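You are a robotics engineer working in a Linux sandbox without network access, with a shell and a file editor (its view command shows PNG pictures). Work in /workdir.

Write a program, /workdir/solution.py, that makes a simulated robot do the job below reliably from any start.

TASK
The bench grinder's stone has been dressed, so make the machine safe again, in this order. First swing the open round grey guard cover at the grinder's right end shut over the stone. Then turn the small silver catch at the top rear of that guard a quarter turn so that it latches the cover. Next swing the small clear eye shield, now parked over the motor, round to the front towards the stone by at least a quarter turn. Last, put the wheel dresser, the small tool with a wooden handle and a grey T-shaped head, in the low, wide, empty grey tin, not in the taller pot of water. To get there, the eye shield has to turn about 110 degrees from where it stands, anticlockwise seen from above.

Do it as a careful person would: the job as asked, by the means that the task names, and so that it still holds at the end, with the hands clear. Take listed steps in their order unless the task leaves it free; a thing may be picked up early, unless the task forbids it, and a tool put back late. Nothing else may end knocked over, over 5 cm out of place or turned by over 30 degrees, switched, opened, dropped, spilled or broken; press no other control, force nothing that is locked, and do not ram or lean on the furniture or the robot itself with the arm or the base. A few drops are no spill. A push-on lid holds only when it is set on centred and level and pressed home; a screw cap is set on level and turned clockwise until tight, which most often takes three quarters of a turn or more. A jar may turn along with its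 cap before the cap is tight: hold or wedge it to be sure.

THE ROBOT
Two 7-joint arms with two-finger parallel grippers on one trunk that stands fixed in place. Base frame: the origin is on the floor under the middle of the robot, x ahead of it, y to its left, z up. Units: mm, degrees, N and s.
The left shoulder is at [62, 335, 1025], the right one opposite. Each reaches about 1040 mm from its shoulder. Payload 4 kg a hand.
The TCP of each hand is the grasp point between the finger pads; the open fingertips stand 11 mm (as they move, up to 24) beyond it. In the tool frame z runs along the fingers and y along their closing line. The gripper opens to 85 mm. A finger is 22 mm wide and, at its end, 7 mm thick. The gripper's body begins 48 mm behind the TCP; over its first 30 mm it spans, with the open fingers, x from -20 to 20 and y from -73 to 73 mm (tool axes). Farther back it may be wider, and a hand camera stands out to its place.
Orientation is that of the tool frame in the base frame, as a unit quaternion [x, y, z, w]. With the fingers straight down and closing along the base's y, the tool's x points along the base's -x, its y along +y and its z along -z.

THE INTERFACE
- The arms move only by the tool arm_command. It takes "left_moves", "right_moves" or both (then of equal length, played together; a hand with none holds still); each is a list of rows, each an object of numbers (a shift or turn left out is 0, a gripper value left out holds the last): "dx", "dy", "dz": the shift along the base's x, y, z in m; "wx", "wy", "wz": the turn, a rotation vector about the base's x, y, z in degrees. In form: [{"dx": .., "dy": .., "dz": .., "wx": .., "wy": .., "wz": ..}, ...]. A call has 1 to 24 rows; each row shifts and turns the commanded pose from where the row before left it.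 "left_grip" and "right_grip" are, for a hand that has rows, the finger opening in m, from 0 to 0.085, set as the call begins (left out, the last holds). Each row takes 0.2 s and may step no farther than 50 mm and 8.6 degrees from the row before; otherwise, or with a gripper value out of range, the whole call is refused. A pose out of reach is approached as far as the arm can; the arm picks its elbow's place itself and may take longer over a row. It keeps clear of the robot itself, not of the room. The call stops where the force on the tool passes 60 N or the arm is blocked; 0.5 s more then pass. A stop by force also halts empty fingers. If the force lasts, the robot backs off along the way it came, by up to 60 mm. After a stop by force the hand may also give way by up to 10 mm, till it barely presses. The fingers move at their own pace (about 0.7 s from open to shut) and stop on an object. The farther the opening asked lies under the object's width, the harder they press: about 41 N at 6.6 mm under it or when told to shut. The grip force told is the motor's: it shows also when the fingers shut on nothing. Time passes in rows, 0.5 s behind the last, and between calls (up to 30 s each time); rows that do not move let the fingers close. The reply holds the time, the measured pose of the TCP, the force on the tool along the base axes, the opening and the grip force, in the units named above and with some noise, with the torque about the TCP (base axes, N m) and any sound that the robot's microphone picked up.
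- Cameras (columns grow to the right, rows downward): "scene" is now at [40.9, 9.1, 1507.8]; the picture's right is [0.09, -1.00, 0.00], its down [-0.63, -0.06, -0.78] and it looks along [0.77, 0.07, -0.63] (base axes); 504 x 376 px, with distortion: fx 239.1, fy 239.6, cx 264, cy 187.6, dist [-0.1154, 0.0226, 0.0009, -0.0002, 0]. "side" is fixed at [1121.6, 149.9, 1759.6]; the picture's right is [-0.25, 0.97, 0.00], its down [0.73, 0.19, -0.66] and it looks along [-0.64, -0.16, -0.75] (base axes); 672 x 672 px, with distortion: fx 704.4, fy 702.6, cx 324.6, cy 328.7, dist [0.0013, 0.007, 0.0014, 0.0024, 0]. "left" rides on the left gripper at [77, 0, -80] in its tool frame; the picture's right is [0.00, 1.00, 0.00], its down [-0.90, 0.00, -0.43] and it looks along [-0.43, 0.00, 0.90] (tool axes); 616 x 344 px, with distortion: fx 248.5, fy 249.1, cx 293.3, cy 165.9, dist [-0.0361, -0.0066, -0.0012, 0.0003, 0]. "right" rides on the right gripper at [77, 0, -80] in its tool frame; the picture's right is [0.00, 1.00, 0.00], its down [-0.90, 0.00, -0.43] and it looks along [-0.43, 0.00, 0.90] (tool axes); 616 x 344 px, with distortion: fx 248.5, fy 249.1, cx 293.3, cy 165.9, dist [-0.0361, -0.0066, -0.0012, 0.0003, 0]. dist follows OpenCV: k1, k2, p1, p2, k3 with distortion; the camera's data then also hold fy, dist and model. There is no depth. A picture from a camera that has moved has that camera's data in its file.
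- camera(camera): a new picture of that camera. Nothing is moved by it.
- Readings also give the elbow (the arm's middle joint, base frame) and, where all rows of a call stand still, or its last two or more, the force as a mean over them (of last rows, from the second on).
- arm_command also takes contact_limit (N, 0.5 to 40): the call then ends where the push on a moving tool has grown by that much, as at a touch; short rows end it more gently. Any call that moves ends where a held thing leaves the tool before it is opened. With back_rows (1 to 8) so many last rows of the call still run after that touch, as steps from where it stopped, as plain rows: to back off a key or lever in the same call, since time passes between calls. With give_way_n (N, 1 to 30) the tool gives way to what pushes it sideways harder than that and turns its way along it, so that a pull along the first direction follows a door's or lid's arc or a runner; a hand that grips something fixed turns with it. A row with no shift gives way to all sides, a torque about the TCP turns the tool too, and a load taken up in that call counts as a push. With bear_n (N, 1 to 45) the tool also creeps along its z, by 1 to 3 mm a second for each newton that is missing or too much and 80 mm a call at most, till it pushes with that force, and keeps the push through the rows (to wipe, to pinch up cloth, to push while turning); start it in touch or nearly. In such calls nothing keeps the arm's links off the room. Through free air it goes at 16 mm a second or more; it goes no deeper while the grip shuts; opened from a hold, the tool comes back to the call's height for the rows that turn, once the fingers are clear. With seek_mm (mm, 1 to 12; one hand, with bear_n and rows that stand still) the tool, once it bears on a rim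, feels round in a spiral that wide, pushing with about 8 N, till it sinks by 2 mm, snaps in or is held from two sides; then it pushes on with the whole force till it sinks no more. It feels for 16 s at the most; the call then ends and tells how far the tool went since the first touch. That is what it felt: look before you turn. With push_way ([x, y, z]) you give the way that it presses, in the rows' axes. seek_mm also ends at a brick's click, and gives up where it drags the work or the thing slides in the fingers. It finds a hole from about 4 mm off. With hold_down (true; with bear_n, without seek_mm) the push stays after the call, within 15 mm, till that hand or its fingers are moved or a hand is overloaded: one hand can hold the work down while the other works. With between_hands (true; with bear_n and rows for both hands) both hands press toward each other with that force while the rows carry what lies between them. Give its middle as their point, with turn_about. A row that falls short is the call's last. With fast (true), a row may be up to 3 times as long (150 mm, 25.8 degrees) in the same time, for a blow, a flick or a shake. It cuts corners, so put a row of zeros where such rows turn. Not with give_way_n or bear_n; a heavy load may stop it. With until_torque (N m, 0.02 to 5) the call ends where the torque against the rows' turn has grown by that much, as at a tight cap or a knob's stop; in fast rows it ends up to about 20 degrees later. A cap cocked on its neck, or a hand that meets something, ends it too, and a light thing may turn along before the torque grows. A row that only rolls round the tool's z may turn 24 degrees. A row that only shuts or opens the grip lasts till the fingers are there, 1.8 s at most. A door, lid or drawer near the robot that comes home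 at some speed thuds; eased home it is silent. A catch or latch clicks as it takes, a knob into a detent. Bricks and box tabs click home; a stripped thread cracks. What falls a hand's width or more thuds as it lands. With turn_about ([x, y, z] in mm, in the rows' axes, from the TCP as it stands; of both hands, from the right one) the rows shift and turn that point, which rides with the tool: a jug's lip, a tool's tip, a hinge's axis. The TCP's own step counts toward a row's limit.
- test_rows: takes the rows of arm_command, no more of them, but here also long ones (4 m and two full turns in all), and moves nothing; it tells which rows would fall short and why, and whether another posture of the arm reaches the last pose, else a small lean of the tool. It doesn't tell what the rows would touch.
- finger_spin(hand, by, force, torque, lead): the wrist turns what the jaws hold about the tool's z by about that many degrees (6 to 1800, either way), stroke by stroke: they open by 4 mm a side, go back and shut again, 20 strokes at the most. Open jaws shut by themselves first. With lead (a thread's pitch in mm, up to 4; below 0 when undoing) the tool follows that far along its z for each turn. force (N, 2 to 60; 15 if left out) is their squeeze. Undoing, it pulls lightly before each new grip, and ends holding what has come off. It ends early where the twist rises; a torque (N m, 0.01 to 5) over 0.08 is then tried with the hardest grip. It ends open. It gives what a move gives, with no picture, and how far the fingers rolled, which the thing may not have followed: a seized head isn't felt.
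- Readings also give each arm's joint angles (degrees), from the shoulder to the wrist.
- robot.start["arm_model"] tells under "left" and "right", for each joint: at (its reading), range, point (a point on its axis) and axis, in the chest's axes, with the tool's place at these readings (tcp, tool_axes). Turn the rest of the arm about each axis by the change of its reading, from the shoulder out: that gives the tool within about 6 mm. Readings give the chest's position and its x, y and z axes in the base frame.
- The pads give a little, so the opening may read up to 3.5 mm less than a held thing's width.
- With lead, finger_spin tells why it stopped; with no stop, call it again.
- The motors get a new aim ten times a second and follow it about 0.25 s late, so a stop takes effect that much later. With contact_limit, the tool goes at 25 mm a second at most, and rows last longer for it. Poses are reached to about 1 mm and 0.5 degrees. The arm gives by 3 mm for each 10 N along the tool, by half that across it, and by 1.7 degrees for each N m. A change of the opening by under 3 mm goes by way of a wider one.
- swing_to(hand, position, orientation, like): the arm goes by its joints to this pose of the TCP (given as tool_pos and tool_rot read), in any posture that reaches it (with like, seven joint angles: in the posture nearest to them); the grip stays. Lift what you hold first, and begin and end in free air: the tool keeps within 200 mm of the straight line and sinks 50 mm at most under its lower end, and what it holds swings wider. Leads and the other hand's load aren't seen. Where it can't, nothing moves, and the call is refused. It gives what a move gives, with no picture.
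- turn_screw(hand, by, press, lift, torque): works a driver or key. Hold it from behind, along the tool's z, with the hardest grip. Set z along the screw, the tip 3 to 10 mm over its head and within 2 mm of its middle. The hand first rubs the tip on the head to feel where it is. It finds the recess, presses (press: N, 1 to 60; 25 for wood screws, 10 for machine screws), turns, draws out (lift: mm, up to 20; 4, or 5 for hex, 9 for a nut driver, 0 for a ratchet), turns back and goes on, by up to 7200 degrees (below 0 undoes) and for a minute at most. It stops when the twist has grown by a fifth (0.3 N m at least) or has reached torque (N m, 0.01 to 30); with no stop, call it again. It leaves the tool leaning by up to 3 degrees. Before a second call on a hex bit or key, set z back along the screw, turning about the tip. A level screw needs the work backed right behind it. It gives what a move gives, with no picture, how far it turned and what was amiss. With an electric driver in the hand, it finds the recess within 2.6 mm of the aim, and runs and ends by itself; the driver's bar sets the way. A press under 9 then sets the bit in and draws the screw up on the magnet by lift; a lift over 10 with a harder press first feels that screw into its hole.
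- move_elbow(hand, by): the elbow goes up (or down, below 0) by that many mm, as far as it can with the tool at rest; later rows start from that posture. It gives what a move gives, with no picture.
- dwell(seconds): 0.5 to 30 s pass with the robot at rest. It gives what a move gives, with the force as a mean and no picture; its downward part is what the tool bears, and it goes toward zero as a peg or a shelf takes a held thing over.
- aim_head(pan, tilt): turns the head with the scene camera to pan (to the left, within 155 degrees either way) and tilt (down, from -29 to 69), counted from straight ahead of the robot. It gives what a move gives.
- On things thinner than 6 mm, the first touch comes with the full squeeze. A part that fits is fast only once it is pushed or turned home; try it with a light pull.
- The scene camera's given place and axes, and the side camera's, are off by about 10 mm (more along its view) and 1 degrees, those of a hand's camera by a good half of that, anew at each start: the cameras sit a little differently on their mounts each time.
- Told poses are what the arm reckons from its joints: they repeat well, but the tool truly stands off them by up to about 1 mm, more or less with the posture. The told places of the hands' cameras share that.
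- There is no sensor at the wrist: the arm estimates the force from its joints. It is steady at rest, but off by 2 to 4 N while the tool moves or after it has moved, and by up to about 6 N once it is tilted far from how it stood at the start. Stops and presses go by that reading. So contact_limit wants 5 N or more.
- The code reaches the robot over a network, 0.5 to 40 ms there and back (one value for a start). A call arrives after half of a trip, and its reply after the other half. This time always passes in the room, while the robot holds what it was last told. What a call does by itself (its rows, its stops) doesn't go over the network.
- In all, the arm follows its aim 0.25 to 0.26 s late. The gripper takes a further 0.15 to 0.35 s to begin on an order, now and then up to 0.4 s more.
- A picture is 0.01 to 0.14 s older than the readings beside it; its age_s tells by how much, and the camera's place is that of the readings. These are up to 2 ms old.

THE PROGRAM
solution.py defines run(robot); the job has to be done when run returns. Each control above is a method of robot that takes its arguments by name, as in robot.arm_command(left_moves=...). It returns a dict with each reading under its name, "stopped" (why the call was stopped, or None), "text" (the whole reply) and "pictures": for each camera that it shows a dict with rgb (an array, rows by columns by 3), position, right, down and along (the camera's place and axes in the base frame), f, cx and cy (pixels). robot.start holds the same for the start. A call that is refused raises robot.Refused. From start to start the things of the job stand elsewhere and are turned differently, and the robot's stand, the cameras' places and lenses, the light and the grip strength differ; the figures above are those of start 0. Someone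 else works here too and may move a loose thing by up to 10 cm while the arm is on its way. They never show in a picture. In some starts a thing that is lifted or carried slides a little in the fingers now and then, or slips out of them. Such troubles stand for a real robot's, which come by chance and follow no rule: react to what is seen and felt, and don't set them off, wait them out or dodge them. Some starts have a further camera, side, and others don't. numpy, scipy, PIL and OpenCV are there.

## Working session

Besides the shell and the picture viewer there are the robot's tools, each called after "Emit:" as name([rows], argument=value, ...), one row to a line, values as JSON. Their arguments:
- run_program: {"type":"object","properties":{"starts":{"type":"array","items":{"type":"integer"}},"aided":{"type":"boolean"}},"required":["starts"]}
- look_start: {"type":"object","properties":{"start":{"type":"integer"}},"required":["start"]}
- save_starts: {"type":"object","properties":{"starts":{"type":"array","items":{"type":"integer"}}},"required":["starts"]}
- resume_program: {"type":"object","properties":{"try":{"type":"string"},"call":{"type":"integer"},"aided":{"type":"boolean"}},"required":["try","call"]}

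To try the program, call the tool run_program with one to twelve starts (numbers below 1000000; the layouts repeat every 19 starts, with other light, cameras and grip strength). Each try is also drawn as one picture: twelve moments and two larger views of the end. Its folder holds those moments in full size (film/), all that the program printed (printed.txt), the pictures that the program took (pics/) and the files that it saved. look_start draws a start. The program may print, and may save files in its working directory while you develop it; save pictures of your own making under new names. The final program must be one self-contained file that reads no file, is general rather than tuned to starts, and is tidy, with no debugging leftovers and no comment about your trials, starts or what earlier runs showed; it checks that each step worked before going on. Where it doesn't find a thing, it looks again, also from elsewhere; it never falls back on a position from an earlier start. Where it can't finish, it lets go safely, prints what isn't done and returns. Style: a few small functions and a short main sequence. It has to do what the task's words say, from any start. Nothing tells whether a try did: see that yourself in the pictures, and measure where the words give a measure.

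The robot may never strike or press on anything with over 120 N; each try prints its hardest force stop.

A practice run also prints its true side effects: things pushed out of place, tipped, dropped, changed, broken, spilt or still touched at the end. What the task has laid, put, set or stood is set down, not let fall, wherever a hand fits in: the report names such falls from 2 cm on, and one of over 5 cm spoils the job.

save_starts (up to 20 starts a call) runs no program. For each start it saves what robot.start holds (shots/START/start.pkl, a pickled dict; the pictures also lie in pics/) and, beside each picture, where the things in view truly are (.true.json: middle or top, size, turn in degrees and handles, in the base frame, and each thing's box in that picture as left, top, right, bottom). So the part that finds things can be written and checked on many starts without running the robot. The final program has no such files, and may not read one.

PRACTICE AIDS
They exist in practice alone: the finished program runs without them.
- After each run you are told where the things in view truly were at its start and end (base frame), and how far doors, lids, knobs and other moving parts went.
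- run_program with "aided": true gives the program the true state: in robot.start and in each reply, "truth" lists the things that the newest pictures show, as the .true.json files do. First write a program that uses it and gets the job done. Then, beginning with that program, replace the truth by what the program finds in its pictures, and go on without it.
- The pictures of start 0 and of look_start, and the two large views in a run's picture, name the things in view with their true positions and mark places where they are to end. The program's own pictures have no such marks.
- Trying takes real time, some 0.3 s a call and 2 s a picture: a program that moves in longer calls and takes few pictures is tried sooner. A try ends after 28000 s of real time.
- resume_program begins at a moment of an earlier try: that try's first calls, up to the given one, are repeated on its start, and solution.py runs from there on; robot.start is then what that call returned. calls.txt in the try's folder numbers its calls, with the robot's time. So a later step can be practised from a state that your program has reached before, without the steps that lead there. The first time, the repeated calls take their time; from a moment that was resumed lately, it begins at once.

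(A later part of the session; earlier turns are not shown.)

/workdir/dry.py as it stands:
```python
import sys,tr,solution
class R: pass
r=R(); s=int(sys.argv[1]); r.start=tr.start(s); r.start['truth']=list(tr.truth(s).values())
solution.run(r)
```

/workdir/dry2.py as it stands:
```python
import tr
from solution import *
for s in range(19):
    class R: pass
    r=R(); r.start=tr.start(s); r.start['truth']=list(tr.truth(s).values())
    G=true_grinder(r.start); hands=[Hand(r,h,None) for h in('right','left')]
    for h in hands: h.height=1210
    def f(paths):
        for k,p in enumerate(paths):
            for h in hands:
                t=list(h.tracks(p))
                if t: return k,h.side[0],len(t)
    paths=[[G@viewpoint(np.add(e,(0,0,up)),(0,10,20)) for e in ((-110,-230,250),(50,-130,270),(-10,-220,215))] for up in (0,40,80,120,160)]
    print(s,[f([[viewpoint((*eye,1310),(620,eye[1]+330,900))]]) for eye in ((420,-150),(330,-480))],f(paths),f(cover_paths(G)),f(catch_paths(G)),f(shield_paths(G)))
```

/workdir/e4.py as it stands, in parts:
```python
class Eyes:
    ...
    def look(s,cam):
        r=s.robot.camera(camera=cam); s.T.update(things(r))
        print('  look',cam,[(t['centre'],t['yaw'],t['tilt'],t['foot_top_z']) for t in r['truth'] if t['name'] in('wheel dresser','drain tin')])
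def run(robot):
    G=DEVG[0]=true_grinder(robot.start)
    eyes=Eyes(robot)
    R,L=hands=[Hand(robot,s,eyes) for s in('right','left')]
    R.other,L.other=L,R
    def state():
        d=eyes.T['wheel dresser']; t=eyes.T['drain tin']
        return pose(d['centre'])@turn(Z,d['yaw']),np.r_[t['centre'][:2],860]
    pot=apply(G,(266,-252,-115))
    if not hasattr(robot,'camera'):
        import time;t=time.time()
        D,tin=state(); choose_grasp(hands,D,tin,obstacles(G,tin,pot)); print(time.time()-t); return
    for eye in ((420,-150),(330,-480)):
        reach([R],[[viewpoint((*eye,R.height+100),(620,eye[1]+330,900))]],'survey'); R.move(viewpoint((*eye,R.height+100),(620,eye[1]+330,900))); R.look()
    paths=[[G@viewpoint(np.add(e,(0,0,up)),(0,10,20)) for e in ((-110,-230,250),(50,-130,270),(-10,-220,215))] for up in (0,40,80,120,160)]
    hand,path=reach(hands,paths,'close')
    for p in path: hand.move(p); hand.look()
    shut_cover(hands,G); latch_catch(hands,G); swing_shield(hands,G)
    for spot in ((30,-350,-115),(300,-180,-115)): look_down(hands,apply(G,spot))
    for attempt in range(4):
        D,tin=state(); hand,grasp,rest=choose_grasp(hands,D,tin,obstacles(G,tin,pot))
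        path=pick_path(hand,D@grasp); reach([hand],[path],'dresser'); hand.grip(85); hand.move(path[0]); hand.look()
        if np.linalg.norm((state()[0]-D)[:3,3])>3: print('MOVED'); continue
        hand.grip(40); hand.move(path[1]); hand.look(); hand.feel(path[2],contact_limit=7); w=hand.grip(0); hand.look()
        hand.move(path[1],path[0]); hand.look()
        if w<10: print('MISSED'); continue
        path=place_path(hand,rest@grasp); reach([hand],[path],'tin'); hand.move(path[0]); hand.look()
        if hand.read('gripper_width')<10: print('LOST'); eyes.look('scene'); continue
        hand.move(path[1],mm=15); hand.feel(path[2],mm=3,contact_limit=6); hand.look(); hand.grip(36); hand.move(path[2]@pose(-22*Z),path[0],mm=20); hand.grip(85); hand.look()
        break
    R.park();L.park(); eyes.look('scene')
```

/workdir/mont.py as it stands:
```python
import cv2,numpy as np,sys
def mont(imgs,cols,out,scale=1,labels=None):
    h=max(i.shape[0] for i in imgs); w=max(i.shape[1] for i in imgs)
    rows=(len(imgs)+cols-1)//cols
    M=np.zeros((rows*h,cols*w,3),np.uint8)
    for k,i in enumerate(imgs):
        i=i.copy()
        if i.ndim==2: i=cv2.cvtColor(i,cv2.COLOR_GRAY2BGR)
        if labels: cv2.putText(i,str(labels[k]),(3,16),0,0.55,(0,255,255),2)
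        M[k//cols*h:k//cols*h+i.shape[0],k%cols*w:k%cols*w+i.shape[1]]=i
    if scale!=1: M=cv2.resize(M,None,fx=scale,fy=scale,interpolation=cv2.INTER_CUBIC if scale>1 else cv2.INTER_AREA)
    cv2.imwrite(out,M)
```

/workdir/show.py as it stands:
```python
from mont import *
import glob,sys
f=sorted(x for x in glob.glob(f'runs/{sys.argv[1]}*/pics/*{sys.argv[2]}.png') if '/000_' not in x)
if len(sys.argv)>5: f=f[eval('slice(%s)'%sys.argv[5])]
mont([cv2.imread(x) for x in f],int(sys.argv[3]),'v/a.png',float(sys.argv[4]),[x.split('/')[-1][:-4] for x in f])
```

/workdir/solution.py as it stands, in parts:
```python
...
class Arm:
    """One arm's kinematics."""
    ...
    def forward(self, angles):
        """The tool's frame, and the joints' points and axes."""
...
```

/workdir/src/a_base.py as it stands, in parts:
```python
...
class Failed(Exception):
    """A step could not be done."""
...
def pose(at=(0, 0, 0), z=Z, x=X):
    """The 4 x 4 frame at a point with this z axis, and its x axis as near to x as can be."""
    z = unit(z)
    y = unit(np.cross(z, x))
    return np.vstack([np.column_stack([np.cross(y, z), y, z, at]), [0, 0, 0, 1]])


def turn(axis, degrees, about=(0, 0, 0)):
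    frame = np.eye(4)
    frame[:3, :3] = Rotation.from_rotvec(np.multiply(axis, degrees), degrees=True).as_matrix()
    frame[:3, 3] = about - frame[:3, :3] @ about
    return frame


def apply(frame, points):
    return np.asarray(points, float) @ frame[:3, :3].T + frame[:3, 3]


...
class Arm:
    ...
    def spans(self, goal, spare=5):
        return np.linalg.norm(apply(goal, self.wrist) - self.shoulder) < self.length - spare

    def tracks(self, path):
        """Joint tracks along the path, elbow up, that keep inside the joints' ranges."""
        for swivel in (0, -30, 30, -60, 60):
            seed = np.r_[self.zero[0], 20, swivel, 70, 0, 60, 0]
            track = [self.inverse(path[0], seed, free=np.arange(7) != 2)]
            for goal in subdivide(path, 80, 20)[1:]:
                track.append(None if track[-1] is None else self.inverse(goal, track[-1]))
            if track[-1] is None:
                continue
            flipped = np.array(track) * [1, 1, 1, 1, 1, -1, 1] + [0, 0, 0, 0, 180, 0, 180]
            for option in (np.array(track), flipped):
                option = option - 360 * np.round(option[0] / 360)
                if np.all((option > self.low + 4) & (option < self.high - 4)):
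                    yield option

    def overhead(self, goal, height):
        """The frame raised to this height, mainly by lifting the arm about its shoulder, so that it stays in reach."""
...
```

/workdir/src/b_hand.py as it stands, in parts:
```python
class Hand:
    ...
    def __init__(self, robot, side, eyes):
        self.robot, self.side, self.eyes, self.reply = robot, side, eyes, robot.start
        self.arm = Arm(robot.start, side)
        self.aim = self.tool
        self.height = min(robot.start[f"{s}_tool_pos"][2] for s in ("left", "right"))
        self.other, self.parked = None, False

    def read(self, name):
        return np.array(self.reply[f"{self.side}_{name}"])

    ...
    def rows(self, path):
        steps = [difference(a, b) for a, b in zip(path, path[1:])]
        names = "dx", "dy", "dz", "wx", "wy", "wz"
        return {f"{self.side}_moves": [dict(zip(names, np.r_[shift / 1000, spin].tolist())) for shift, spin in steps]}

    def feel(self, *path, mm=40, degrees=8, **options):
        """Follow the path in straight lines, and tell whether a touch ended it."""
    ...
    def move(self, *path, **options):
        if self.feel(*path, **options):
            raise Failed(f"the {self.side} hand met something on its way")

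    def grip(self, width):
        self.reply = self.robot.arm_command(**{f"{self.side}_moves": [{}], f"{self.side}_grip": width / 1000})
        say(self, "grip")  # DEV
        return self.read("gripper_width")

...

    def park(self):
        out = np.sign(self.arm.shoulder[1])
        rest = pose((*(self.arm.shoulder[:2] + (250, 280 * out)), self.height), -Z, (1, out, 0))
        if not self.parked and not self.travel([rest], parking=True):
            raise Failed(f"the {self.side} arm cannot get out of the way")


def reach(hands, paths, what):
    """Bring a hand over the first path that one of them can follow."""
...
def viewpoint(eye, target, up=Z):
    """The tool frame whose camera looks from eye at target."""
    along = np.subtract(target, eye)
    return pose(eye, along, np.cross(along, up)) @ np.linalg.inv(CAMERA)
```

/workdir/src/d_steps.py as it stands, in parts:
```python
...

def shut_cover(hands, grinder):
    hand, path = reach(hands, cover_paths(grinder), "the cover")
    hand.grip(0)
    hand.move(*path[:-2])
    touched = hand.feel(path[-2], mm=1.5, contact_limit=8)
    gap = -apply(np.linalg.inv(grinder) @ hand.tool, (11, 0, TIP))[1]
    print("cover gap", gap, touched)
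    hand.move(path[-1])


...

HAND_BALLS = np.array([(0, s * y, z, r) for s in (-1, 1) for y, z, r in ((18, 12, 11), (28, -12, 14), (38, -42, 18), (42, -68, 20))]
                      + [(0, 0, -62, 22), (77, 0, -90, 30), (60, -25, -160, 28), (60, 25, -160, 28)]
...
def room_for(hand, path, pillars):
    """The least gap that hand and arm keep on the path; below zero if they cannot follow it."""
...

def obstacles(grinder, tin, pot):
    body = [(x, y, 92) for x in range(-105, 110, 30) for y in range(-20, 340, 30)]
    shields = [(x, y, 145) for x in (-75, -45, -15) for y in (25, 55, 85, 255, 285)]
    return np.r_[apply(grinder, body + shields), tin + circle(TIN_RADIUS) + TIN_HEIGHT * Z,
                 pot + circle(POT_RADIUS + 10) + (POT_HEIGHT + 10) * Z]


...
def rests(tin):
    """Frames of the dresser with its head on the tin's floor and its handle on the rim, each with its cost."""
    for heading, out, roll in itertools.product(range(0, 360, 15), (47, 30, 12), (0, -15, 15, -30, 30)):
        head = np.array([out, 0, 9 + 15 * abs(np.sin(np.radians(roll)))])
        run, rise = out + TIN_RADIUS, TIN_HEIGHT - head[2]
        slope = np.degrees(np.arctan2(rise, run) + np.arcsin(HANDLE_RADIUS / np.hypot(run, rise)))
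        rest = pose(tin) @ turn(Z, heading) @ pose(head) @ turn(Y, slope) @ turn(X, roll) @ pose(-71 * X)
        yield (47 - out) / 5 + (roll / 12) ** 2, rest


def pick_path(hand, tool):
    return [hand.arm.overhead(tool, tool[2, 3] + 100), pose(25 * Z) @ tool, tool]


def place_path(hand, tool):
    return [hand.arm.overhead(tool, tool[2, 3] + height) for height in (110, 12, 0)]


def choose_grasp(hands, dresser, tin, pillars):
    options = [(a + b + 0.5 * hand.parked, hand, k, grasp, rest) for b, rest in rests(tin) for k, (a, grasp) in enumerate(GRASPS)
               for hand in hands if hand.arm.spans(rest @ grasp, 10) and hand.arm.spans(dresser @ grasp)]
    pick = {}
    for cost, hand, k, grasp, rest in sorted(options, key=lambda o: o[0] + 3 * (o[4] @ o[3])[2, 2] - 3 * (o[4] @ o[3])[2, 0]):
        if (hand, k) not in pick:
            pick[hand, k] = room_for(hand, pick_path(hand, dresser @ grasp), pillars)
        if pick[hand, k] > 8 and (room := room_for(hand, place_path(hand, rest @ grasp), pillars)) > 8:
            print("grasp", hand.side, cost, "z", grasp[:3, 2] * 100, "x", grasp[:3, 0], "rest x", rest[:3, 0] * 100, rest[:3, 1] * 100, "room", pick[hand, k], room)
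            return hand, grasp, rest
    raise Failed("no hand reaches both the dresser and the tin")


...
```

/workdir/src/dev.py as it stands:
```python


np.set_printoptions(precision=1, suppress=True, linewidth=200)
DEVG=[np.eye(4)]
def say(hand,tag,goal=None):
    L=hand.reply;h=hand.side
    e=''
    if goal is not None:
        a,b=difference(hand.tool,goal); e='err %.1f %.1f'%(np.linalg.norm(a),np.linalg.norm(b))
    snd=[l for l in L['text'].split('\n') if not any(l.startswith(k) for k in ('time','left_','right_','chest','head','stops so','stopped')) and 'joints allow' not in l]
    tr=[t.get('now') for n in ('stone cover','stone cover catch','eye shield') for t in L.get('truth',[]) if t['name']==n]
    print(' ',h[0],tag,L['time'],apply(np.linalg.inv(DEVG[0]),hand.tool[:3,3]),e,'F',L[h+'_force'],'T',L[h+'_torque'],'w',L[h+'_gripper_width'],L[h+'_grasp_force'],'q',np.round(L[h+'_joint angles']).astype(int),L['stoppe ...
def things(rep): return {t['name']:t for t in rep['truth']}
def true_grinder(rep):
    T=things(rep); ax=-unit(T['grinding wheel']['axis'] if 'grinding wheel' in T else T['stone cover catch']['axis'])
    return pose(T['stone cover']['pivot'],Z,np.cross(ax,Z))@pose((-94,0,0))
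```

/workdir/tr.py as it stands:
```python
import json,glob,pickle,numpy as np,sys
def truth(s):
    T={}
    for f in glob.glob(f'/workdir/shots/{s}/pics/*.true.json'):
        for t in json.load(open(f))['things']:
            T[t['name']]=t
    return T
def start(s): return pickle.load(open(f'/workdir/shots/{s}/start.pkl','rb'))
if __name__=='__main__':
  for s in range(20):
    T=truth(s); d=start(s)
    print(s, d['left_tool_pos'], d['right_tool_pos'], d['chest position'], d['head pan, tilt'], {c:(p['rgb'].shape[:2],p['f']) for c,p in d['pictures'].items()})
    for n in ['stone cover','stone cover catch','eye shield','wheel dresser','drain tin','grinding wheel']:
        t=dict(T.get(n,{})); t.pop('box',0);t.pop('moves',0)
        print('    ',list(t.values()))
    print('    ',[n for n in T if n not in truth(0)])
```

```bash
cd /workdir; cat >> src/d_steps.py <<'E'


def label_views(grinder, bearing, elevations):
    for elevation in np.radians(elevations):
        away = max(300, 190 / np.sin(elevation)) * np.array([0, -np.cos(elevation), np.sin(elevation)])
        yield [grinder @ pose((0, 10, 20)) @ turn(Z, bearing) @ viewpoint(away, (0, 0, 0))]


LABEL_VIEWS = (-40, (50, 40, 60, 30)), (-15, (62, 55, 47, 40, 30)), (8, (38, 30, 45, 55, 24))
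E
python3 - <<'E'
s=open('e4.py').read()
a=s.index('    paths=[[G@view');b=s.index('    shut_cover')
s=s[:a]+'''    for b,el in LABEL_VIEWS:
        hand,path=reach(hands,label_views(G,b,el),'close'); hand.move(*path); hand.look()
'''+s[b:]
open('e4.py','w').write(s)
s=open('dry2.py').read()
s=s[:s.index('    paths=[[')]+"    print(s,[f(label_views(G,*v)) for v in LABEL_VIEWS])\n"
open('dry2.py','w').write(s)
E
cat src/a_base.py src/b_hand.py src/d_steps.py src/dev.py e4.py > solution.py; python3 dry2.py | egrep "^(2|6|7|9|11|16) "
```

```text
2 [(0, 'r', 10), (0, 'r', 10), (0, 'r', 10)]
6 [(0, 'r', 9), (0, 'r', 9), (0, 'r', 10)]
7 [(0, 'l', 8), (0, 'r', 2), (0, 'r', 7)]
9 [(0, 'r', 10), (0, 'r', 9), (0, 'r', 10)]
11 [(0, 'l', 4), (0, 'r', 6), (0, 'r', 10)]
16 [(0, 'r', 2), (0, 'r', 5), (0, 'r', 9)]
```

Emit:
run_program(starts=[2,13], aided=true)

```text
start 2: the program ran to its end; ended at 170 s after 115 calls; force stops 0; side effects: none; picture: runs/005_start2/film.png
truly, at the start (base frame, mm): stone cover middle [711.0, 282.0, 975.0], turned to 85.0 degrees (shut 0.0, open 85.0); stone cover catch middle [683.0, 364.0, 1054.0], turned to 90.0 degrees (shut 0.0, open 90.0); eye shield middle [613.0, 464.0, 1087.0], turned to 0.0 degrees (shut 0.0, open 125.0); wheel dresser middle [615.0, 16.0, 869.0], turned 179.0 degrees; drain tin middle [941.0, 254.0, 891.0], turned 1.0 degrees; tool rest middle [529.0, 411.0, 966.0], slid to 0.0 (shut 0.0, open 16.0); grinding wheel middle [619.0, 397.0, 975.0], turned to 0.0 degrees (shut 0.0, open 360.0)
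truly, at the end (base frame, mm): stone cover middle [625.0, 367.0, 975.0], turned to -0.0 degrees (shut 0.0, open 85.0); stone cover catch middle [674.0, 364.0, 1052.0], turned to -0.0 degrees (shut 0.0, open 90.0); eye shield middle [575.0, 429.0, 1087.0], turned to 110.7 degrees (shut 0.0, open 125.0); wheel dresser middle [955.0, 252.0, 907.0], turned 165.0 degrees; drain tin middle [941.0, 254.0, 891.0], turned 1.0 degrees; tool rest middle [529.0, 411.0, 966.0], slid to 0.0 (shut 0.0, open 16.0); wire wheel middle [620.0, 644.0, 975.0], turned to 0.0 degrees (shut 0.0, open 360.0); wire wheel cover middle [628.0, 680.0, 978.0], turned to 0.0 degrees (shut 0.0, open 85.0); wire wheel cover catch middle [674.0, 683.0, 1052.0], turned to 0.0 degrees (shut 0.0, open 90.0); grinder switch middle [556.0, 522.0, 897.0], turned to -13.0 degrees (shut -13.0, open 13.0); grinding wheel middle [619.0, 397.0, 975.0], turned to 0.0 degrees (shut 0.0, open 360.0)
truly, parts that move: stone cover turns from 0 (shut) to 85 (open) degrees: 85 at the start, -0 to 85 on the way, -0 at the end; stone cover catch turns from 0 (shut) to 90 (open) degrees: 90 at the start, -0 to 90 on the way, -0 at the end; eye shield turns from 0 (shut) to 125 (open) degrees: 0 at the start, 0 to 110.7 on the way, 110.7 at the end; tool rest slides from 0 (shut) to 16 (open) mm: 0 at the start, 0 to 0 on the way, 0 at the end; grinding wheel turns from 0 (shut) to 360 (open) degrees: 0 at the start, 0 to 0 on the way, 0 at the end; wire wheel turns from 0 (shut) to 360 (open) degrees: 0 at the start, 0 to 0 on the way, 0 at the end; wire wheel cover turns from 0 (shut) to 85 (open) degrees: 0 at the start, 0 to 0 on the way, 0 at the end; wire wheel cover catch turns from 0 (shut) to 90 (open) degrees: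 0 at the start, 0 to 0 on the way, 0 at the end
 53  -1  37   6  73 -26]   [-0.0, -0.0, 110.7]
  look left [([679.0, -68.0, 966.0], 170.0, 8, [948.0, 985.0]), ([941.0, 254.0, 891.0], 1.0, 0, [860.0, 922.0])]
  l move 150.5 [  43.2 -427.4  233.5] err 1.3 0.3 F [-0.8, 0.6, -3.7] T [-0.11, -0.26, 0.22] w 17.7 42.9 q [ 34  35  -1  37   6  73 -26]   [-0.0, -0.0, 110.7]
  l swing [  2  47   0  32 -14  43  19] -> [  2  66   1  32 -13  43  19] 153.6 [ 317.2 -117.4  234.5] err 0.7 0.3 F [-1.5, 1.4, -2.9] T [0.1, 0.02, 0.2] w 17.7 42.6 q [  2  47   0  31 -14  44  19]   [-0.0, -0.0, 110.7]
  test every row is in reach
reach tin 0 left
  l move 155.1 [ 336.  -119.8   61.2] err 2.6 0.4 F [-3.8, -0.3, -0.4] T [0.14, -0.23, 0.27] w 17.7 42.1 q [  2  58   0  32 -13  43  19]   [-0.0, -0.0, 110.7]
  look left [([963.0, 251.0, 1013.0], 164.0, 40, [960.0, 1066.0]), ([941.0, 254.0, 891.0], 1.0, 0, [860.0, 922.0])]
  l move 157.0 [ 331.3 -119.7  -39.5] err 0.5 0.2 F [2.1, -0.1, -2.3] T [0.19, 0.23, 0.25] w 17.7 42.7 q [  2  65   0  31 -12  44  19]   [-0.0, -0.0, 110.7]
  l move 158.8 [ 331.1 -118.7  -43.3] err 8.1 0.2 F [0.0, 2.0, -1.1] T [-0.11, -0.05, 0.12] w 17.7 41.7 q [  2  65   0  31 -12  44  19] stopped in row 5 (left hand): the force on the tool changed by as much as was asked; the commanded pose now lies on the row's line, as far along as the tool got  [-0.0, -0.0, 110.7]
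  look left [([955.0, 252.0, 907.0], 165.0, 30, [864.0, 951.0]), ([941.0, 254.0, 891.0], 1.0, 0, [860.0, 922.0])]
  l grip 159.9 [ 331.1 -118.7  -43.4]  F [0.8, 1.7, -1.4] T [-0.09, 0.0, 0.13] w 35.6 0.1 q [  2  65   0  31 -12  44  19]   [-0.0, -0.0, 110.7]
  l move 162.4 [ 335.7 -119.4   57.2] err 1.5 0.4 F [-0.9, 0.4, -0.5] T [0.13, -0.05, 0.27] w 35.6 0.0 q [  2  58  -1  33 -12  42  19]   [-0.0, -0.0, 110.7]
  l grip 164.7 [ 335.7 -119.4   58. ]  F [-1.2, 0.7, 0.5] T [0.11, -0.02, 0.23] w 84.8 0.1 q [  2  58  -1  32 -12  43  19]   [-0.0, -0.0, 110.7]
  look left [([955.0, 252.0, 907.0], 165.0, 30, [864.0, 951.0]), ([941.0, 254.0, 891.0], 1.0, 0, [860.0, 922.0])]
  l move 166.4 [ 316.6 -117.9  234.7] err 0.3 0.3 F [-1.2, 2.0, -0.1] T [0.01, 0.03, -0.03] w 84.8 0.1 q [  1  47  -2  32 -12  43  19]   [-0.0, -0.0, 110.7]
  l swing [-48  10   0  65   0 105   3] -> [-48  10   0  65   0 105   3] 170.2 [-304.3  240.7  234.3] err 0.6 0.3 F [-1.7, 0.1, 1.1] T [0.01, -0.19, 0.09] w 84.8 0.1 q [-47  10   1  65   0 104   3]   [-0.0, -0.0, 110.7]
  look scene [([955.0, 252.0, 907.0], 165.0, 30, [864.0, 951.0]), ([941.0, 254.0, 891.0], 1.0, 0, [860.0, 922.0])]

start 13: the program crashed; ended at 0 s after 0 calls; force stops 0; side effects: none; picture: runs/005_start13/film.png
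truly, at the start (base frame, mm): stone cover middle [660.0, 132.0, 975.0], turned to 85.0 degrees (shut 0.0, open 85.0); stone cover catch middle [633.0, 214.0, 1054.0], turned to 90.0 degrees (shut 0.0, open 90.0); eye shield middle [563.0, 314.0, 1087.0], turned to 0.0 degrees (shut 0.0, open 125.0); wheel dresser middle [631.0, -325.0, 869.0], turned 45.0 degrees; drain tin middle [903.0, 121.0, 891.0], turned 101.0 degrees; tool rest middle [479.0, 261.0, 966.0], slid to 0.0 (shut 0.0, open 16.0); tool rest wing nut middle [492.0, 284.0, 942.0], turned to 0.0 degrees (shut 0.0, open 180.0); grinding wheel middle [569.0, 247.0, 975.0], turned to 0.0 degrees (shut 0.0, open 360.0); grinder switch middle [506.0, 372.0, 897.0], turned to -13.0 degrees (shut -13.0, open 13.0); wire wheel middle [570.0, 494.0, 975.0], turned to 0.0 degrees (shut 0.0, open 360.0); wire wheel cover catch middle [624.0, 533.0, 1052.0], turned to 0.0 degrees (shut 0.0, open 90.0); wire wheel cover middle [578.0, 530.0, 978.0], turned to 0.0 degrees (shut 0.0, open 85.0)
truly, at the end (base frame, mm): stone cover middle [660.0, 132.0, 975.0], turned to 85.0 degrees (shut 0.0, open 85.0); stone cover catch middle [633.0, 214.0, 1054.0], turned to 90.0 degrees (shut 0.0, open 90.0); eye shield middle [563.0, 314.0, 1087.0], turned to 0.0 degrees (shut 0.0, open 125.0); wheel dresser middle [631.0, -325.0, 869.0], turned 45.0 degrees; drain tin middle [903.0, 121.0, 891.0], turned 101.0 degrees; tool rest middle [479.0, 261.0, 966.0], slid to 0.0 (shut 0.0, open 16.0); tool rest wing nut middle [492.0, 284.0, 942.0], turned to 0.0 degrees (shut 0.0, open 180.0); grinding wheel middle [569.0, 247.0, 975.0], turned to 0.0 degrees (shut 0.0, open 360.0); grinder switch middle [506.0, 372.0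, 897.0], turned to -13.0 degrees (shut -13.0, open 13.0); wire wheel middle [570.0, 494.0, 975.0], turned to 0.0 degrees (shut 0.0, open 360.0); wire wheel cover catch middle [624.0, 533.0, 1052.0], turned to 0.0 degrees (shut 0.0, open 90.0); wire wheel cover middle [578.0, 530.0, 978.0], turned to 0.0 degrees (shut 0.0, open 85.0)
truly, parts that move: stone cover turns from 0 (shut) to 85 (open) degrees: 85 at the start, 85 to 85 on the way, 85 at the end; stone cover catch turns from 0 (shut) to 90 (open) degrees: 90 at the start, 90 to 90 on the way, 90 at the end; eye shield turns from 0 (shut) to 125 (open) degrees: 0 at the start, 0 to 0 on the way, 0 at the end; tool rest slides from 0 (shut) to 16 (open) mm: 0 at the start, 0 to 0 on the way, 0 at the end; tool rest wing nut turns from 0 (shut) to 180 (open) degrees: 0 at the start, 0 to 0 on the way, 0 at the end; grinding wheel turns from 0 (shut) to 360 (open) degrees: 0 at the start, 0 to 0 on the way, 0 at the end; grinder switch turns from -13 (shut) to 13 (open) degrees: -13 at the start, -13 to -13 on the way, -13 at the end; wire wheel turns from 0 (shut) to 360 (open) degrees: 0 at the start, 0 to 0 on the way, 0 at the end
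Traceback (most recent call last):
  File "solution.py", line 435, in run
    reach([R],[[viewpoint((*eye,R.height+100),(620,eye[1]+330,900))]],'survey'); R.move(viewpoint((*eye,R.height+100),(620,eye[1]+330,900))); R.look()
    ~~~~~^^^^^^^^^^^^^^^^^^^^^^^^^^^^^^^^^^^^^^^^^^^^^^^^^^^^^^^^^^^^^^^^^^^^^^
  File "solution.py", line 215, in reach
    if hand.travel(path):
       ~~~~~~~~~~~^^^^^^
  File "solution.py", line 182, in travel
    self.other.park()
    ~~~~~~~~~~~~~~~^^
  File "solution.py", line 208, in park
    raise Failed(f"the {self.side} arm cannot get out of the way")
<run_path>.Failed: the left arm cannot get out of the way
```

```bash
cd /workdir; cat runs/005_start13/printed.txt | head -3;  sed 's/ q \[[^]]*\]//; s/ T \[[^]]*\]//; s/the force on the tool changed.*tool got//' runs/005_start2/printed.txt | grep -v "every row\|look.*\[\]" | cut -c1-200 | sed -n '20,45p;66,90p'
```

```text
Traceback (most recent call last):
reach close 0 right
  r move 37.7 [  24.8 -169.3  117.3] err 0.8 0.2 F [-1.1, -0.4, 1.1] w 85.3 0.0   [85.0, 90.0, 0.0]
  look right [([615.0, 16.0, 869.0], 179.0, 0, [860.0, 878.0]), ([941.0, 254.0, 891.0], 1.0, 0, [860.0, 922.0])]
  r move 38.9 [  11.7 -183.3  234.2] err 0.8 0.3 F [-0.5, 1.3, -0.2] w 85.3 0.0   [85.0, 90.0, 0.0]
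  r swing [ 17  66   0  16 -82  73  86] -> [ 28  57  -8  64 -93  54 121] 40.9 [ 110.  -182.7  235.3] err 0.8 0.2 F [-1.4, 2.0, 0.6] w 85.3 0.0   [85.0, 90.0, 0.0]
reach the cover 3 right
  r grip 42.4 [ 110.  -182.6  234.6]  F [-1.6, 1.2, 1.6] w 0.0 34.0   [85.0, 90.0, 0.0]
  r move 47.6 [-32.7 -37.8  48.9] err 0.8 0.1 F [0.5, -0.8, 2.1] w 0.0 33.6   [4.9, 90.0, 0.0]
  r move 50.5 [-32.4 -26.2  49.2] err 4.6 0.1 F [0.6, -0.7, 1.3] w 0.0 32.8 stopped in row 11 (right hand):   [-0.0, 90.0, 0.0]
cover gap 0.6563769400531712 True
  r move 51.4 [-32.3 -68.4  69.5] err 0.5 0.1 F [-0.6, 1.1, -0.1] w 0.0 33.9   [-0.0, 90.0, 0.0]
  r move 53.1 [-44.8 -84.  234.9] err 0.8 0.2 F [-0.2, 1.4, 1.1] w 0.0 34.1   [-0.0, 90.0, 0.0]
  refused it found no way there; nothing moved [  28.    63.3    0.    34.6 -101.9   64.1  164.3]
  refused it found no way there; nothing moved [ 20.8  65.9 -30.   33.9 -75.7  54.8 164.1]
  refused it found no way there; nothing moved [  35.7   64.2   30.    35.5 -126.2   72.6  160.1]
  refused it found no way there; nothing moved [ 15.9  71.4 -60.   33.4 -44.4  46.4 158.3]
  r swing [-48  10   0  65   0 105   3] -> [-48  10   0  65   0 105   3] 59.8 [-305.3 -984.6  234.7] err 0.4 0.1 F [-0.4, 1.0, -1.0] w 0.0 34.0   [-0.0, 90.0, 0.0]
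  l swing [  37   60   30   38   63  109 -163] -> [ 32  72  17  36  67 111 -71] 68.8 [ 30.1 -56.5 234.2] err 0.6 0.2 F [-3.2, 0.9, -1.0] w 85.3 0.0   [-0.0, 90.0, 0.0]
reach the catch 0 left
  l grip 70.3 [ 30.2 -56.4 234.1]  F [-3.9, 0.9, -1.1] w 20.3 0.0   [-0.0, 90.0, 0.0]
  l move 71.6 [ 57.9 -56.4  84.1] err 1.3 0.4 F [-2.4, -0.2, -0.5] w 20.3 0.0   [-0.0, 90.0, 0.0]
  l move 73.1 [ 57.9 -31.4  83.2] err 0.6 0.2 F [-1.4, 0.9, -1.4] w 20.3 0.1   [-0.0, 90.0, 0.0]
  l grip 74.2 [ 58.2 -31.2  83.5]  F [1.7, 1.5, 0.4] w 2.9 38.8   [-0.0, 90.0, 0.0]
  l move 77.9 [ 58.  -31.3  83.7] err 1.0 2.4 F [1.3, -0.2, 0.2] w 3.1 39.2   [-0.0, -0.0, 0.0]
  l grip 79.0 [ 57.1 -31.8  82.5]  F [-3.2, 0.2, -2.7] w 20.0 0.1   [-0.0, -0.0, 0.0]
  l swing [  2  29   0  55 -13  52   9] -> [21 33 11 55  3 51 -3] 117.3 [ 172.7 -122.6  234.1] err 0.5 0.2 F [-0.1, 0.8, -0.9] w 0.0 35.1   [-0.0, -0.0, 110.7]
  l grip 119.0 [ 172.4 -122.7  234.5]  F [0.1, 0.3, -1.0] w 85.3 0.1   [-0.0, -0.0, 110.7]
  l move 119.9 [ 183.3 -123.8  184.2] err 0.3 0.3 F [-0.7, 1.3, -1.0] w 85.3 0.0   [-0.0, -0.0, 110.7]
  look left [([615.0, 16.0, 869.0], 179.0, 0, [860.0, 878.0]), ([941.0, 254.0, 891.0], 1.0, 0, [860.0, 922.0])]
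  l move 121.6 [ 171.5 -195.3  184. ] err 0.7 0.2 F [-1.6, 0.3, 0.5] w 85.3 0.0   [-0.0, -0.0, 110.7]
  look left [([615.0, 16.0, 869.0], 179.0, 0, [860.0, 878.0]), ([941.0, 254.0, 891.0], 1.0, 0, [860.0, 922.0])]
grasp left 0.4444444444444444 z [-17.4   0.  -98.5] x [-1.   0.   0.2] rest x [-83.1  22.3 -51. ] [-25.9 -96.6   0. ] room 144.86744516201097 19.748821852371712
  l move 122.9 [ 161.2 -193.2  233.9] err 0.8 0.1 F [-0.3, 1.2, -0.7] w 85.3 0.0   [-0.0, -0.0, 110.7]
  l swing [ 32  18   0  67   7  58 -34] -> [ 32  47   0  66   6  59 -33] 125.9 [ -10.3 -349.4  234.4] err 0.6 0.2 F [-1.6, 1.5, 0.7] w 85.3 0.1   [-0.0, -0.0, 110.7]
reach dresser 0 left
  l grip 126.6 [ -10.1 -349.4  234.2]  F [-1.6, 1.4, 0.7] w 85.3 0.1   [-0.0, -0.0, 110.7]
  l move 128.4 [  12.2 -361.4   12.7] err 0.5 0.2 F [-2.7, 0.0, 0.4] w 85.3 0.1   [-0.0, -0.0, 110.7]
  look left [([615.0, 16.0, 869.0], 179.0, 0, [860.0, 878.0]), ([941.0, 254.0, 891.0], 1.0, 0, [860.0, 922.0])]
  l grip 129.9 [  12.2 -361.4   12. ]  F [-2.6, -0.1, -0.3] w 40.3 0.0   [-0.0, -0.0, 110.7]
  l move 130.9 [   0. -355.  -62.] err 0.8 0.3 F [-3.0, 0.5, -1.3] w 40.3 0.0   [-0.0, -0.0, 110.7]
  look left [([644.0, -27.0, 869.0], 172.0, 0, [860.0, 878.0]), ([941.0, 254.0, 891.0], 1.0, 0, [860.0, 922.0])]
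  l move 132.4 [   0.6 -355.3  -88.1] err 0.8 0.2 F [0.6, -0.8, -1.0] w 40.3 0.1   [-0.0, -0.0, 110.7]
  l grip 133.7 [   0.5 -355.2  -86.9]  F [0.5, -0.3, -1.9] w 0.0 28.8   [-0.0, -0.0, 110.7]
  look left [([667.0, -61.0, 869.0], 170.0, 0, [860.0, 878.0]), ([941.0, 254.0, 891.0], 1.0, 0, [860.0, 922.0])]
  l move 134.8 [  12.2 -361.3   13. ] err 0.7 0.3 F [-1.7, 1.4, -0.1] w 0.0 29.5   [-0.0, -0.0, 110.7]
  look left [([667.0, -61.0, 869.0], 170.0, 0, [860.0, 878.0]), ([941.0, 254.0, 891.0], 1.0, 0, [860.0, 922.0])]
MISSED
grasp left 0.4444444444444444 z [-17.4   0.  -98.5] x [-1.   0.   0.2] rest x [-83.1  22.3 -51. ] [-25.9 -96.6   0. ] room 160.2284583996584 19.748821852371712
  l move 136.8 [  -9.5 -349.7  233.6] err 1.2 0.2 F [-0.8, 0.6, -3.3] w 0.0 29.2   [-0.0, -0.0, 110.7]
  l swing [ 35  35   0  38   5  73 -25] -> [ 34  60   0  37   4  73 -25] 138.7 [  43.8 -427.4  234.4] err 0.4 0.1 F [-1.3, 1.0, -1.4] w 0.0 29.6   [-0.0, -0.0, 110.7]
```

View /workdir/runs/005_start2/film.png

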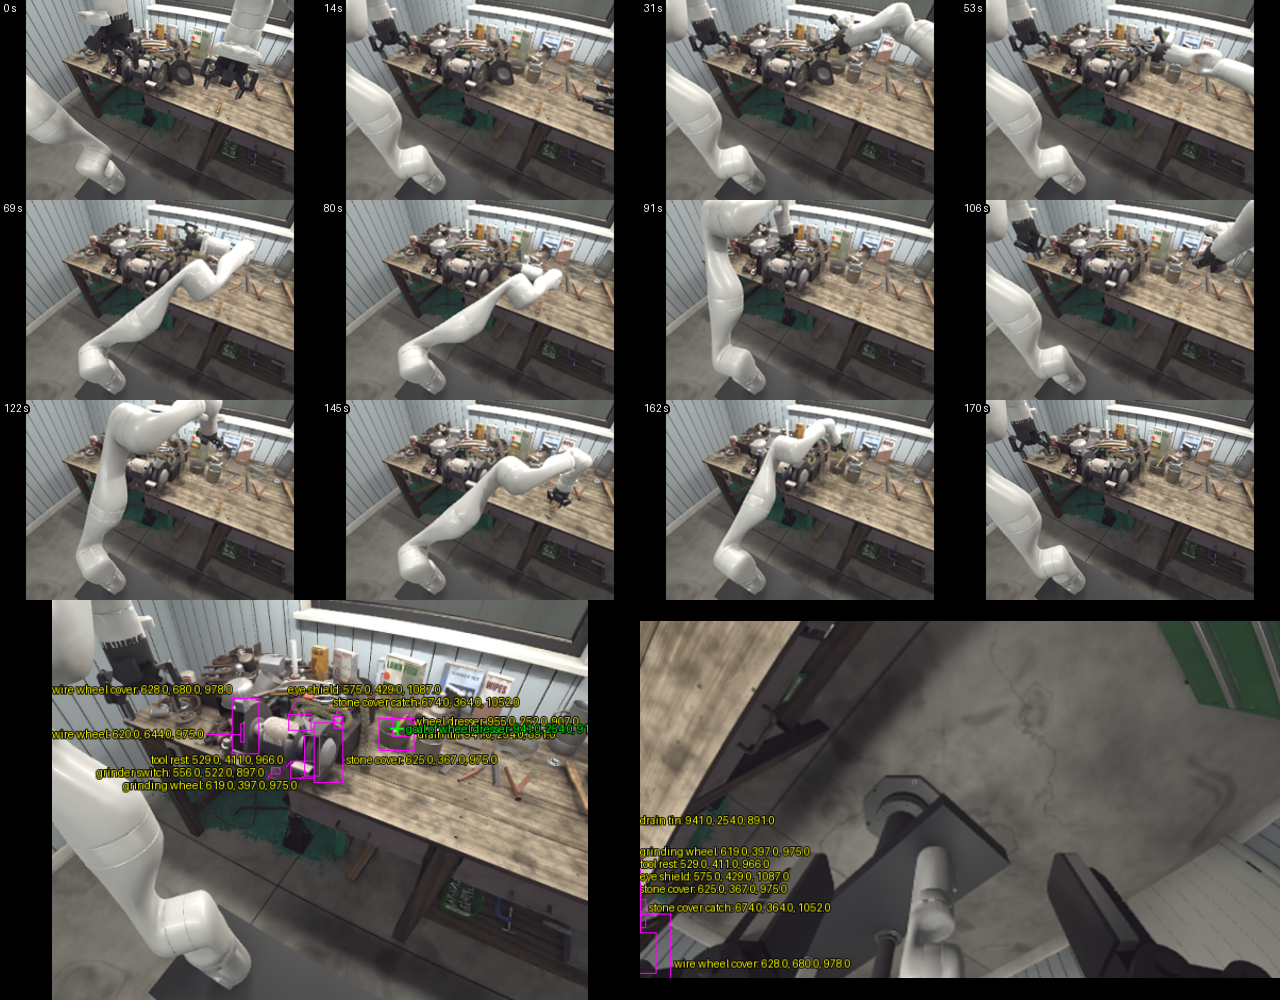

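```bash
cd /workdir; grep -B2 -m1 refused runs/005_start2/printed.txt | cut -c1-220; python3 - <<'E'
import tr
from solution import *
A=Arm(tr.start(2),'right')
import re
l=[x for x in open('runs/005_start2/printed.txt') if 'r move 53.1' in x][0]
q0=np.array(re.search(r'q \[([^]]*)\]',l).group(1).split(),float)
q1=np.array([28,63.3,0,34.6,-101.9,64.1,164.3])
for t in np.linspace(0,1,5): print(A.forward(q0+t*(q1-q0))[0][:3,3])
E
python3 show.py 005_start2 left 3 0.8 "-12,None"
```

```text
  r move 51.4 [-32.3 -68.4  69.5] err 0.5 0.1 F [-0.6, 1.1, -0.1] T [-0.21, 0.05, 0.13] w 0.0 33.9 q [ 27  57 -11  64 -91  52 121]   [-0.0, 90.0, 0.0]
  r move 53.1 [-44.8 -84.  234.9] err 0.8 0.2 F [-0.2, 1.4, 1.1] T [-0.5, 0.0, 0.25] w 0.0 34.1 q [ 25  46 -13  64 -93  54 120]   [-0.0, 90.0, 0.0]
  refused it found no way there; nothing moved [  28.    63.3    0.    34.6 -101.9   64.1  164.3]
[ 571.8  287.5 1210.7]
[ 607.1  289.8 1214.3]
[ 634.6  292.3 1215.2]
[ 653.6  295.7 1213.6]
[ 663.7  300.7 1209.4]
```

View /workdir/v/a.png

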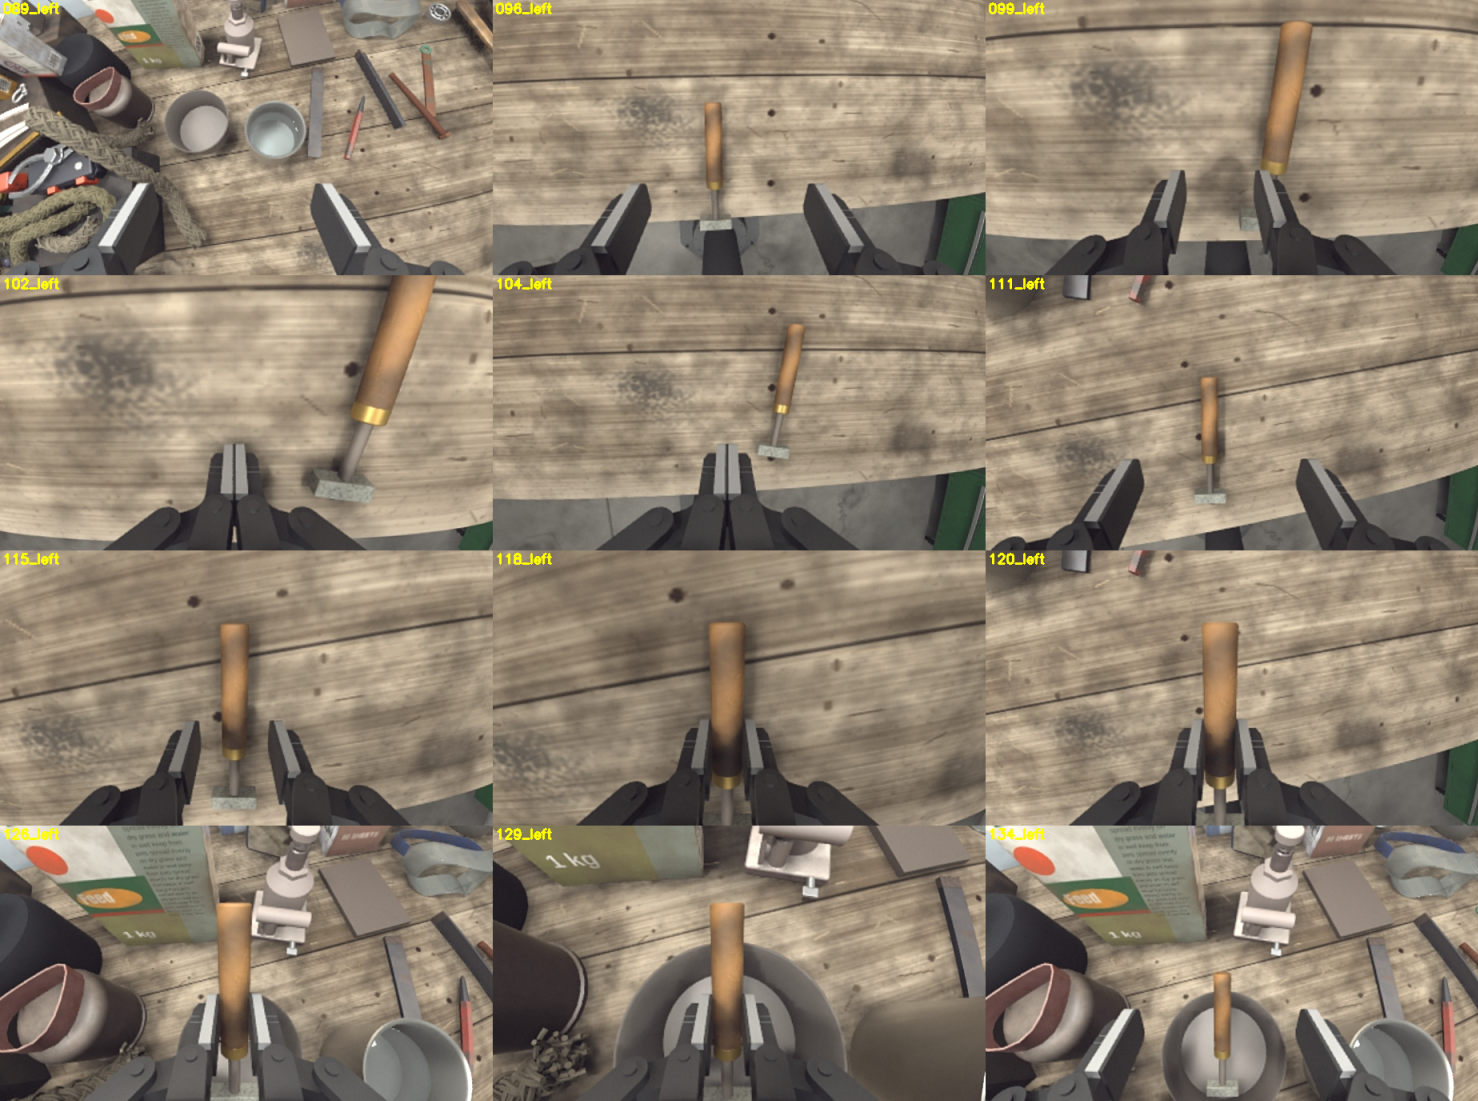

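```bash
cd /workdir; python3 - <<'E'
s=open('src/a_base.py').read()
s=s.replace('''        for swivel in (0, -30, 30, -60, 60):
            seed = np.r_[self.zero[0], 20, swivel, 70, 0, 60, 0]
''','''        out = apply(path[0], self.wrist) - self.shoulder
        heading = np.degrees(np.arctan2(out[1], out[0])) * self.axes[0, 2]
        for swivel in (0, -30, 30, -60, 60):
            seed = np.array([heading, 20, swivel, 70, 0, 60, 0])
''')
open('src/a_base.py','w').write(s)

s=open('src/b_hand.py').read()
a=s.index('    def tracks(');b=s.index('    def park(')
s=s[:a]+'''    def clear(self, angles, fingers):
        """Whether the arm in this posture, with or without its fingers, keeps off the known obstacles."""
        tool, points, _ = self.arm.forward(angles)
        links = np.linspace(points[[1, 3, 5]], [points[3], points[5], apply(tool, -115 * Z)], 10).reshape(-1, 3)
        balls = np.c_[links, np.tile([55, 55, 45], 10)]
        if fingers:
            balls = np.r_[balls, gripper_balls(tool)]
        return clearance(balls, self.pillars) > MARGIN

    def tracks(self, path, fingers=False):
        """The joint tracks that come down on the path from travelling height and follow it."""
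        if all(self.arm.spans(goal) for goal in path):
            for track in self.arm.tracks([self.arm.overhead(path[0], self.height), *path]):
                if all(self.clear(angles, fingers) for angles in track):
                    yield track

    def can_follow(self, path):
        text = self.robot.test_rows(**self.rows([self.aim, *path]))["text"]
        if "would fall short" in text: print("  test", text)  # DEV
        return "would fall short" not in text

    def rise(self):
        if self.aim[2, 3] < self.height - 5:
            self.move(self.arm.overhead(self.aim, self.height))

    def swing(self, angles):
        """Go into this posture at travelling height, and tell whether that worked."""
        self.rise()
        postures = np.linspace(self.read("joint angles"), angles, 9)[1:]
        way = [self.arm.overhead(self.arm.forward(posture)[0], self.height) for posture in postures]
        try:
            self.reply = self.robot.swing_to(hand=self.side, position=way[-1][:3, 3].tolist(), like=angles.tolist(),
                                             orientation=Rotation.from_matrix(way[-1][:3, :3]).as_quat().tolist())
        except self.robot.Refused:
            print("  refused", self.read("joint angles"), angles)  # DEV
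            if not self.can_follow(way):
                return False
            self.move(*way)
            return True
        say(self, "swing %s" % np.round(angles).astype(int), way[-1])  # DEV
        self.aim = self.tool if self.reply["stopped"] else way[-1]
        if self.reply["stopped"]:
            raise Failed(f"the {self.side} arm met something on its way")
        return True

    def travel(self, path, parking=False):
        """Go high over the path's beginning, in a posture that can follow all of it; tell whether there is one."""
        now = self.read("joint angles")
        for track in sorted(self.tracks(path), key=lambda t: np.linalg.norm(t[0] - now) + 2 * abs(t[0][2])):
            if not parking:
                self.other.park()
            self.parked = False
            if self.swing(track[0]) and (parking or self.can_follow(path)):
                self.parked = parking
                return True
        return False

'''+s[b:]
s=s.replace("        self.other, self.parked = None, False\n","        self.other, self.parked, self.pillars = None, False, np.empty((0, 3))\n")
s='''

MARGIN = 6
GRIPPER = np.array([(0, side * y, z, radius) for side in (-1, 1)
                    for y, z, radius in ((18, 12, 11), (28, -12, 14), (38, -42, 18), (42, -68, 20))]
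                   + [(0, 0, -62, 22), (77, 0, -90, 30), (60, -25, -160, 28), (60, 25, -160, 28)])


def gripper_balls(tool):
    return np.c_[apply(tool, GRIPPER[:, :3]), GRIPPER[:, 3]]


def clearance(balls, pillars):
    """The least gap between balls (x, y, z, radius) and pillars that stand on the bench (x, y, top)."""
    offset = balls[:, None, :3] - pillars
    offset[..., 2] = np.maximum(offset[..., 2], 0)
    return np.min(np.linalg.norm(offset, axis=2) - balls[:, 3:], initial=np.inf)
'''+s
open('src/b_hand.py','w').write(s)

s=open('src/d_steps.py').read()
a=s.index('HAND_BALLS =');b=s.index('def obstacles')
s=s[:a]+'''def has_room(hand, path):
    return clearance(gripper_balls(path[-1]), hand.pillars) > MARGIN and next(hand.tracks(path, True), None) is not None


'''+s[b:]
s=s.replace("def choose_grasp(hands, dresser, tin, pillars)","def choose_grasp(hands, dresser, tin)")
s=s.replace("room_for(hand, pick_path(hand, dresser @ grasp), pillars)","has_room(hand, pick_path(hand, dresser @ grasp))").replace("pick[hand, k] > 8 and (room := room_for(hand, place_path(hand, rest @ grasp), pillars)) > 8","pick[hand, k] and has_room(hand, place_path(hand, rest @ grasp))").replace(', "room", pick[hand, k], room','')
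s=s.replace("9 + 15 * abs","11 + 15 * abs").replace("for height in (110, 12, 0)]","for height in (110, 65)] + [pose(-4 * Z) @ tool]")
open('src/d_steps.py','w').write(s)

s=open('e4.py').read()
s=s.replace(",obstacles(G,tin,pot))",")").replace("    if not hasattr","    R.pillars=L.pillars=obstacles(G,state()[1],pot)\n    if not hasattr")
s=s.replace("hand.move(path[1]); hand.look(); hand.feel(","hand.move(path[1]); hand.look()\n        if np.linalg.norm((state()[0]-D)[:3,3])>3: print('MOVED'); hand.move(path[0]); hand.grip(85); hand.look(); continue\n        hand.feel(")
s=s.replace("hand.move(path[1],mm=15); hand.feel(path[2],mm=3,contact_limit=6)","hand.move(path[1],mm=15); hand.look(); hand.feel(path[2],mm=3,contact_limit=7)")
s=s.replace("s.T.update(things(r))\n","s.T.update(things(r)); keep(cam,r)\n")
open('e4.py','w').write(s)
E
cat >> src/dev.py <<'E'
import builtins, json
def print(*a):
    with open('log.txt','a') as f: builtins.print(*a,file=f)
def keep(cam,r):
    with open('truth.jsonl','a') as f: f.write(json.dumps([cam,{t['name']:t for t in r.get('truth',[]) if t['name'] in ('wheel dresser','drain tin','quench pot','eye shield','stone cover','stone cover catch')}])+'\n')
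E
cat src/a_base.py src/b_hand.py src/d_steps.py src/dev.py e4.py > solution.py; rm -f log.txt; for s in `seq 0 18`; do python3 dry.py $s 2>&1 | tail -1; done; grep -c grasp log.txt
```

```text
solution.Failed: no hand reaches both the dresser and the tin
18
```

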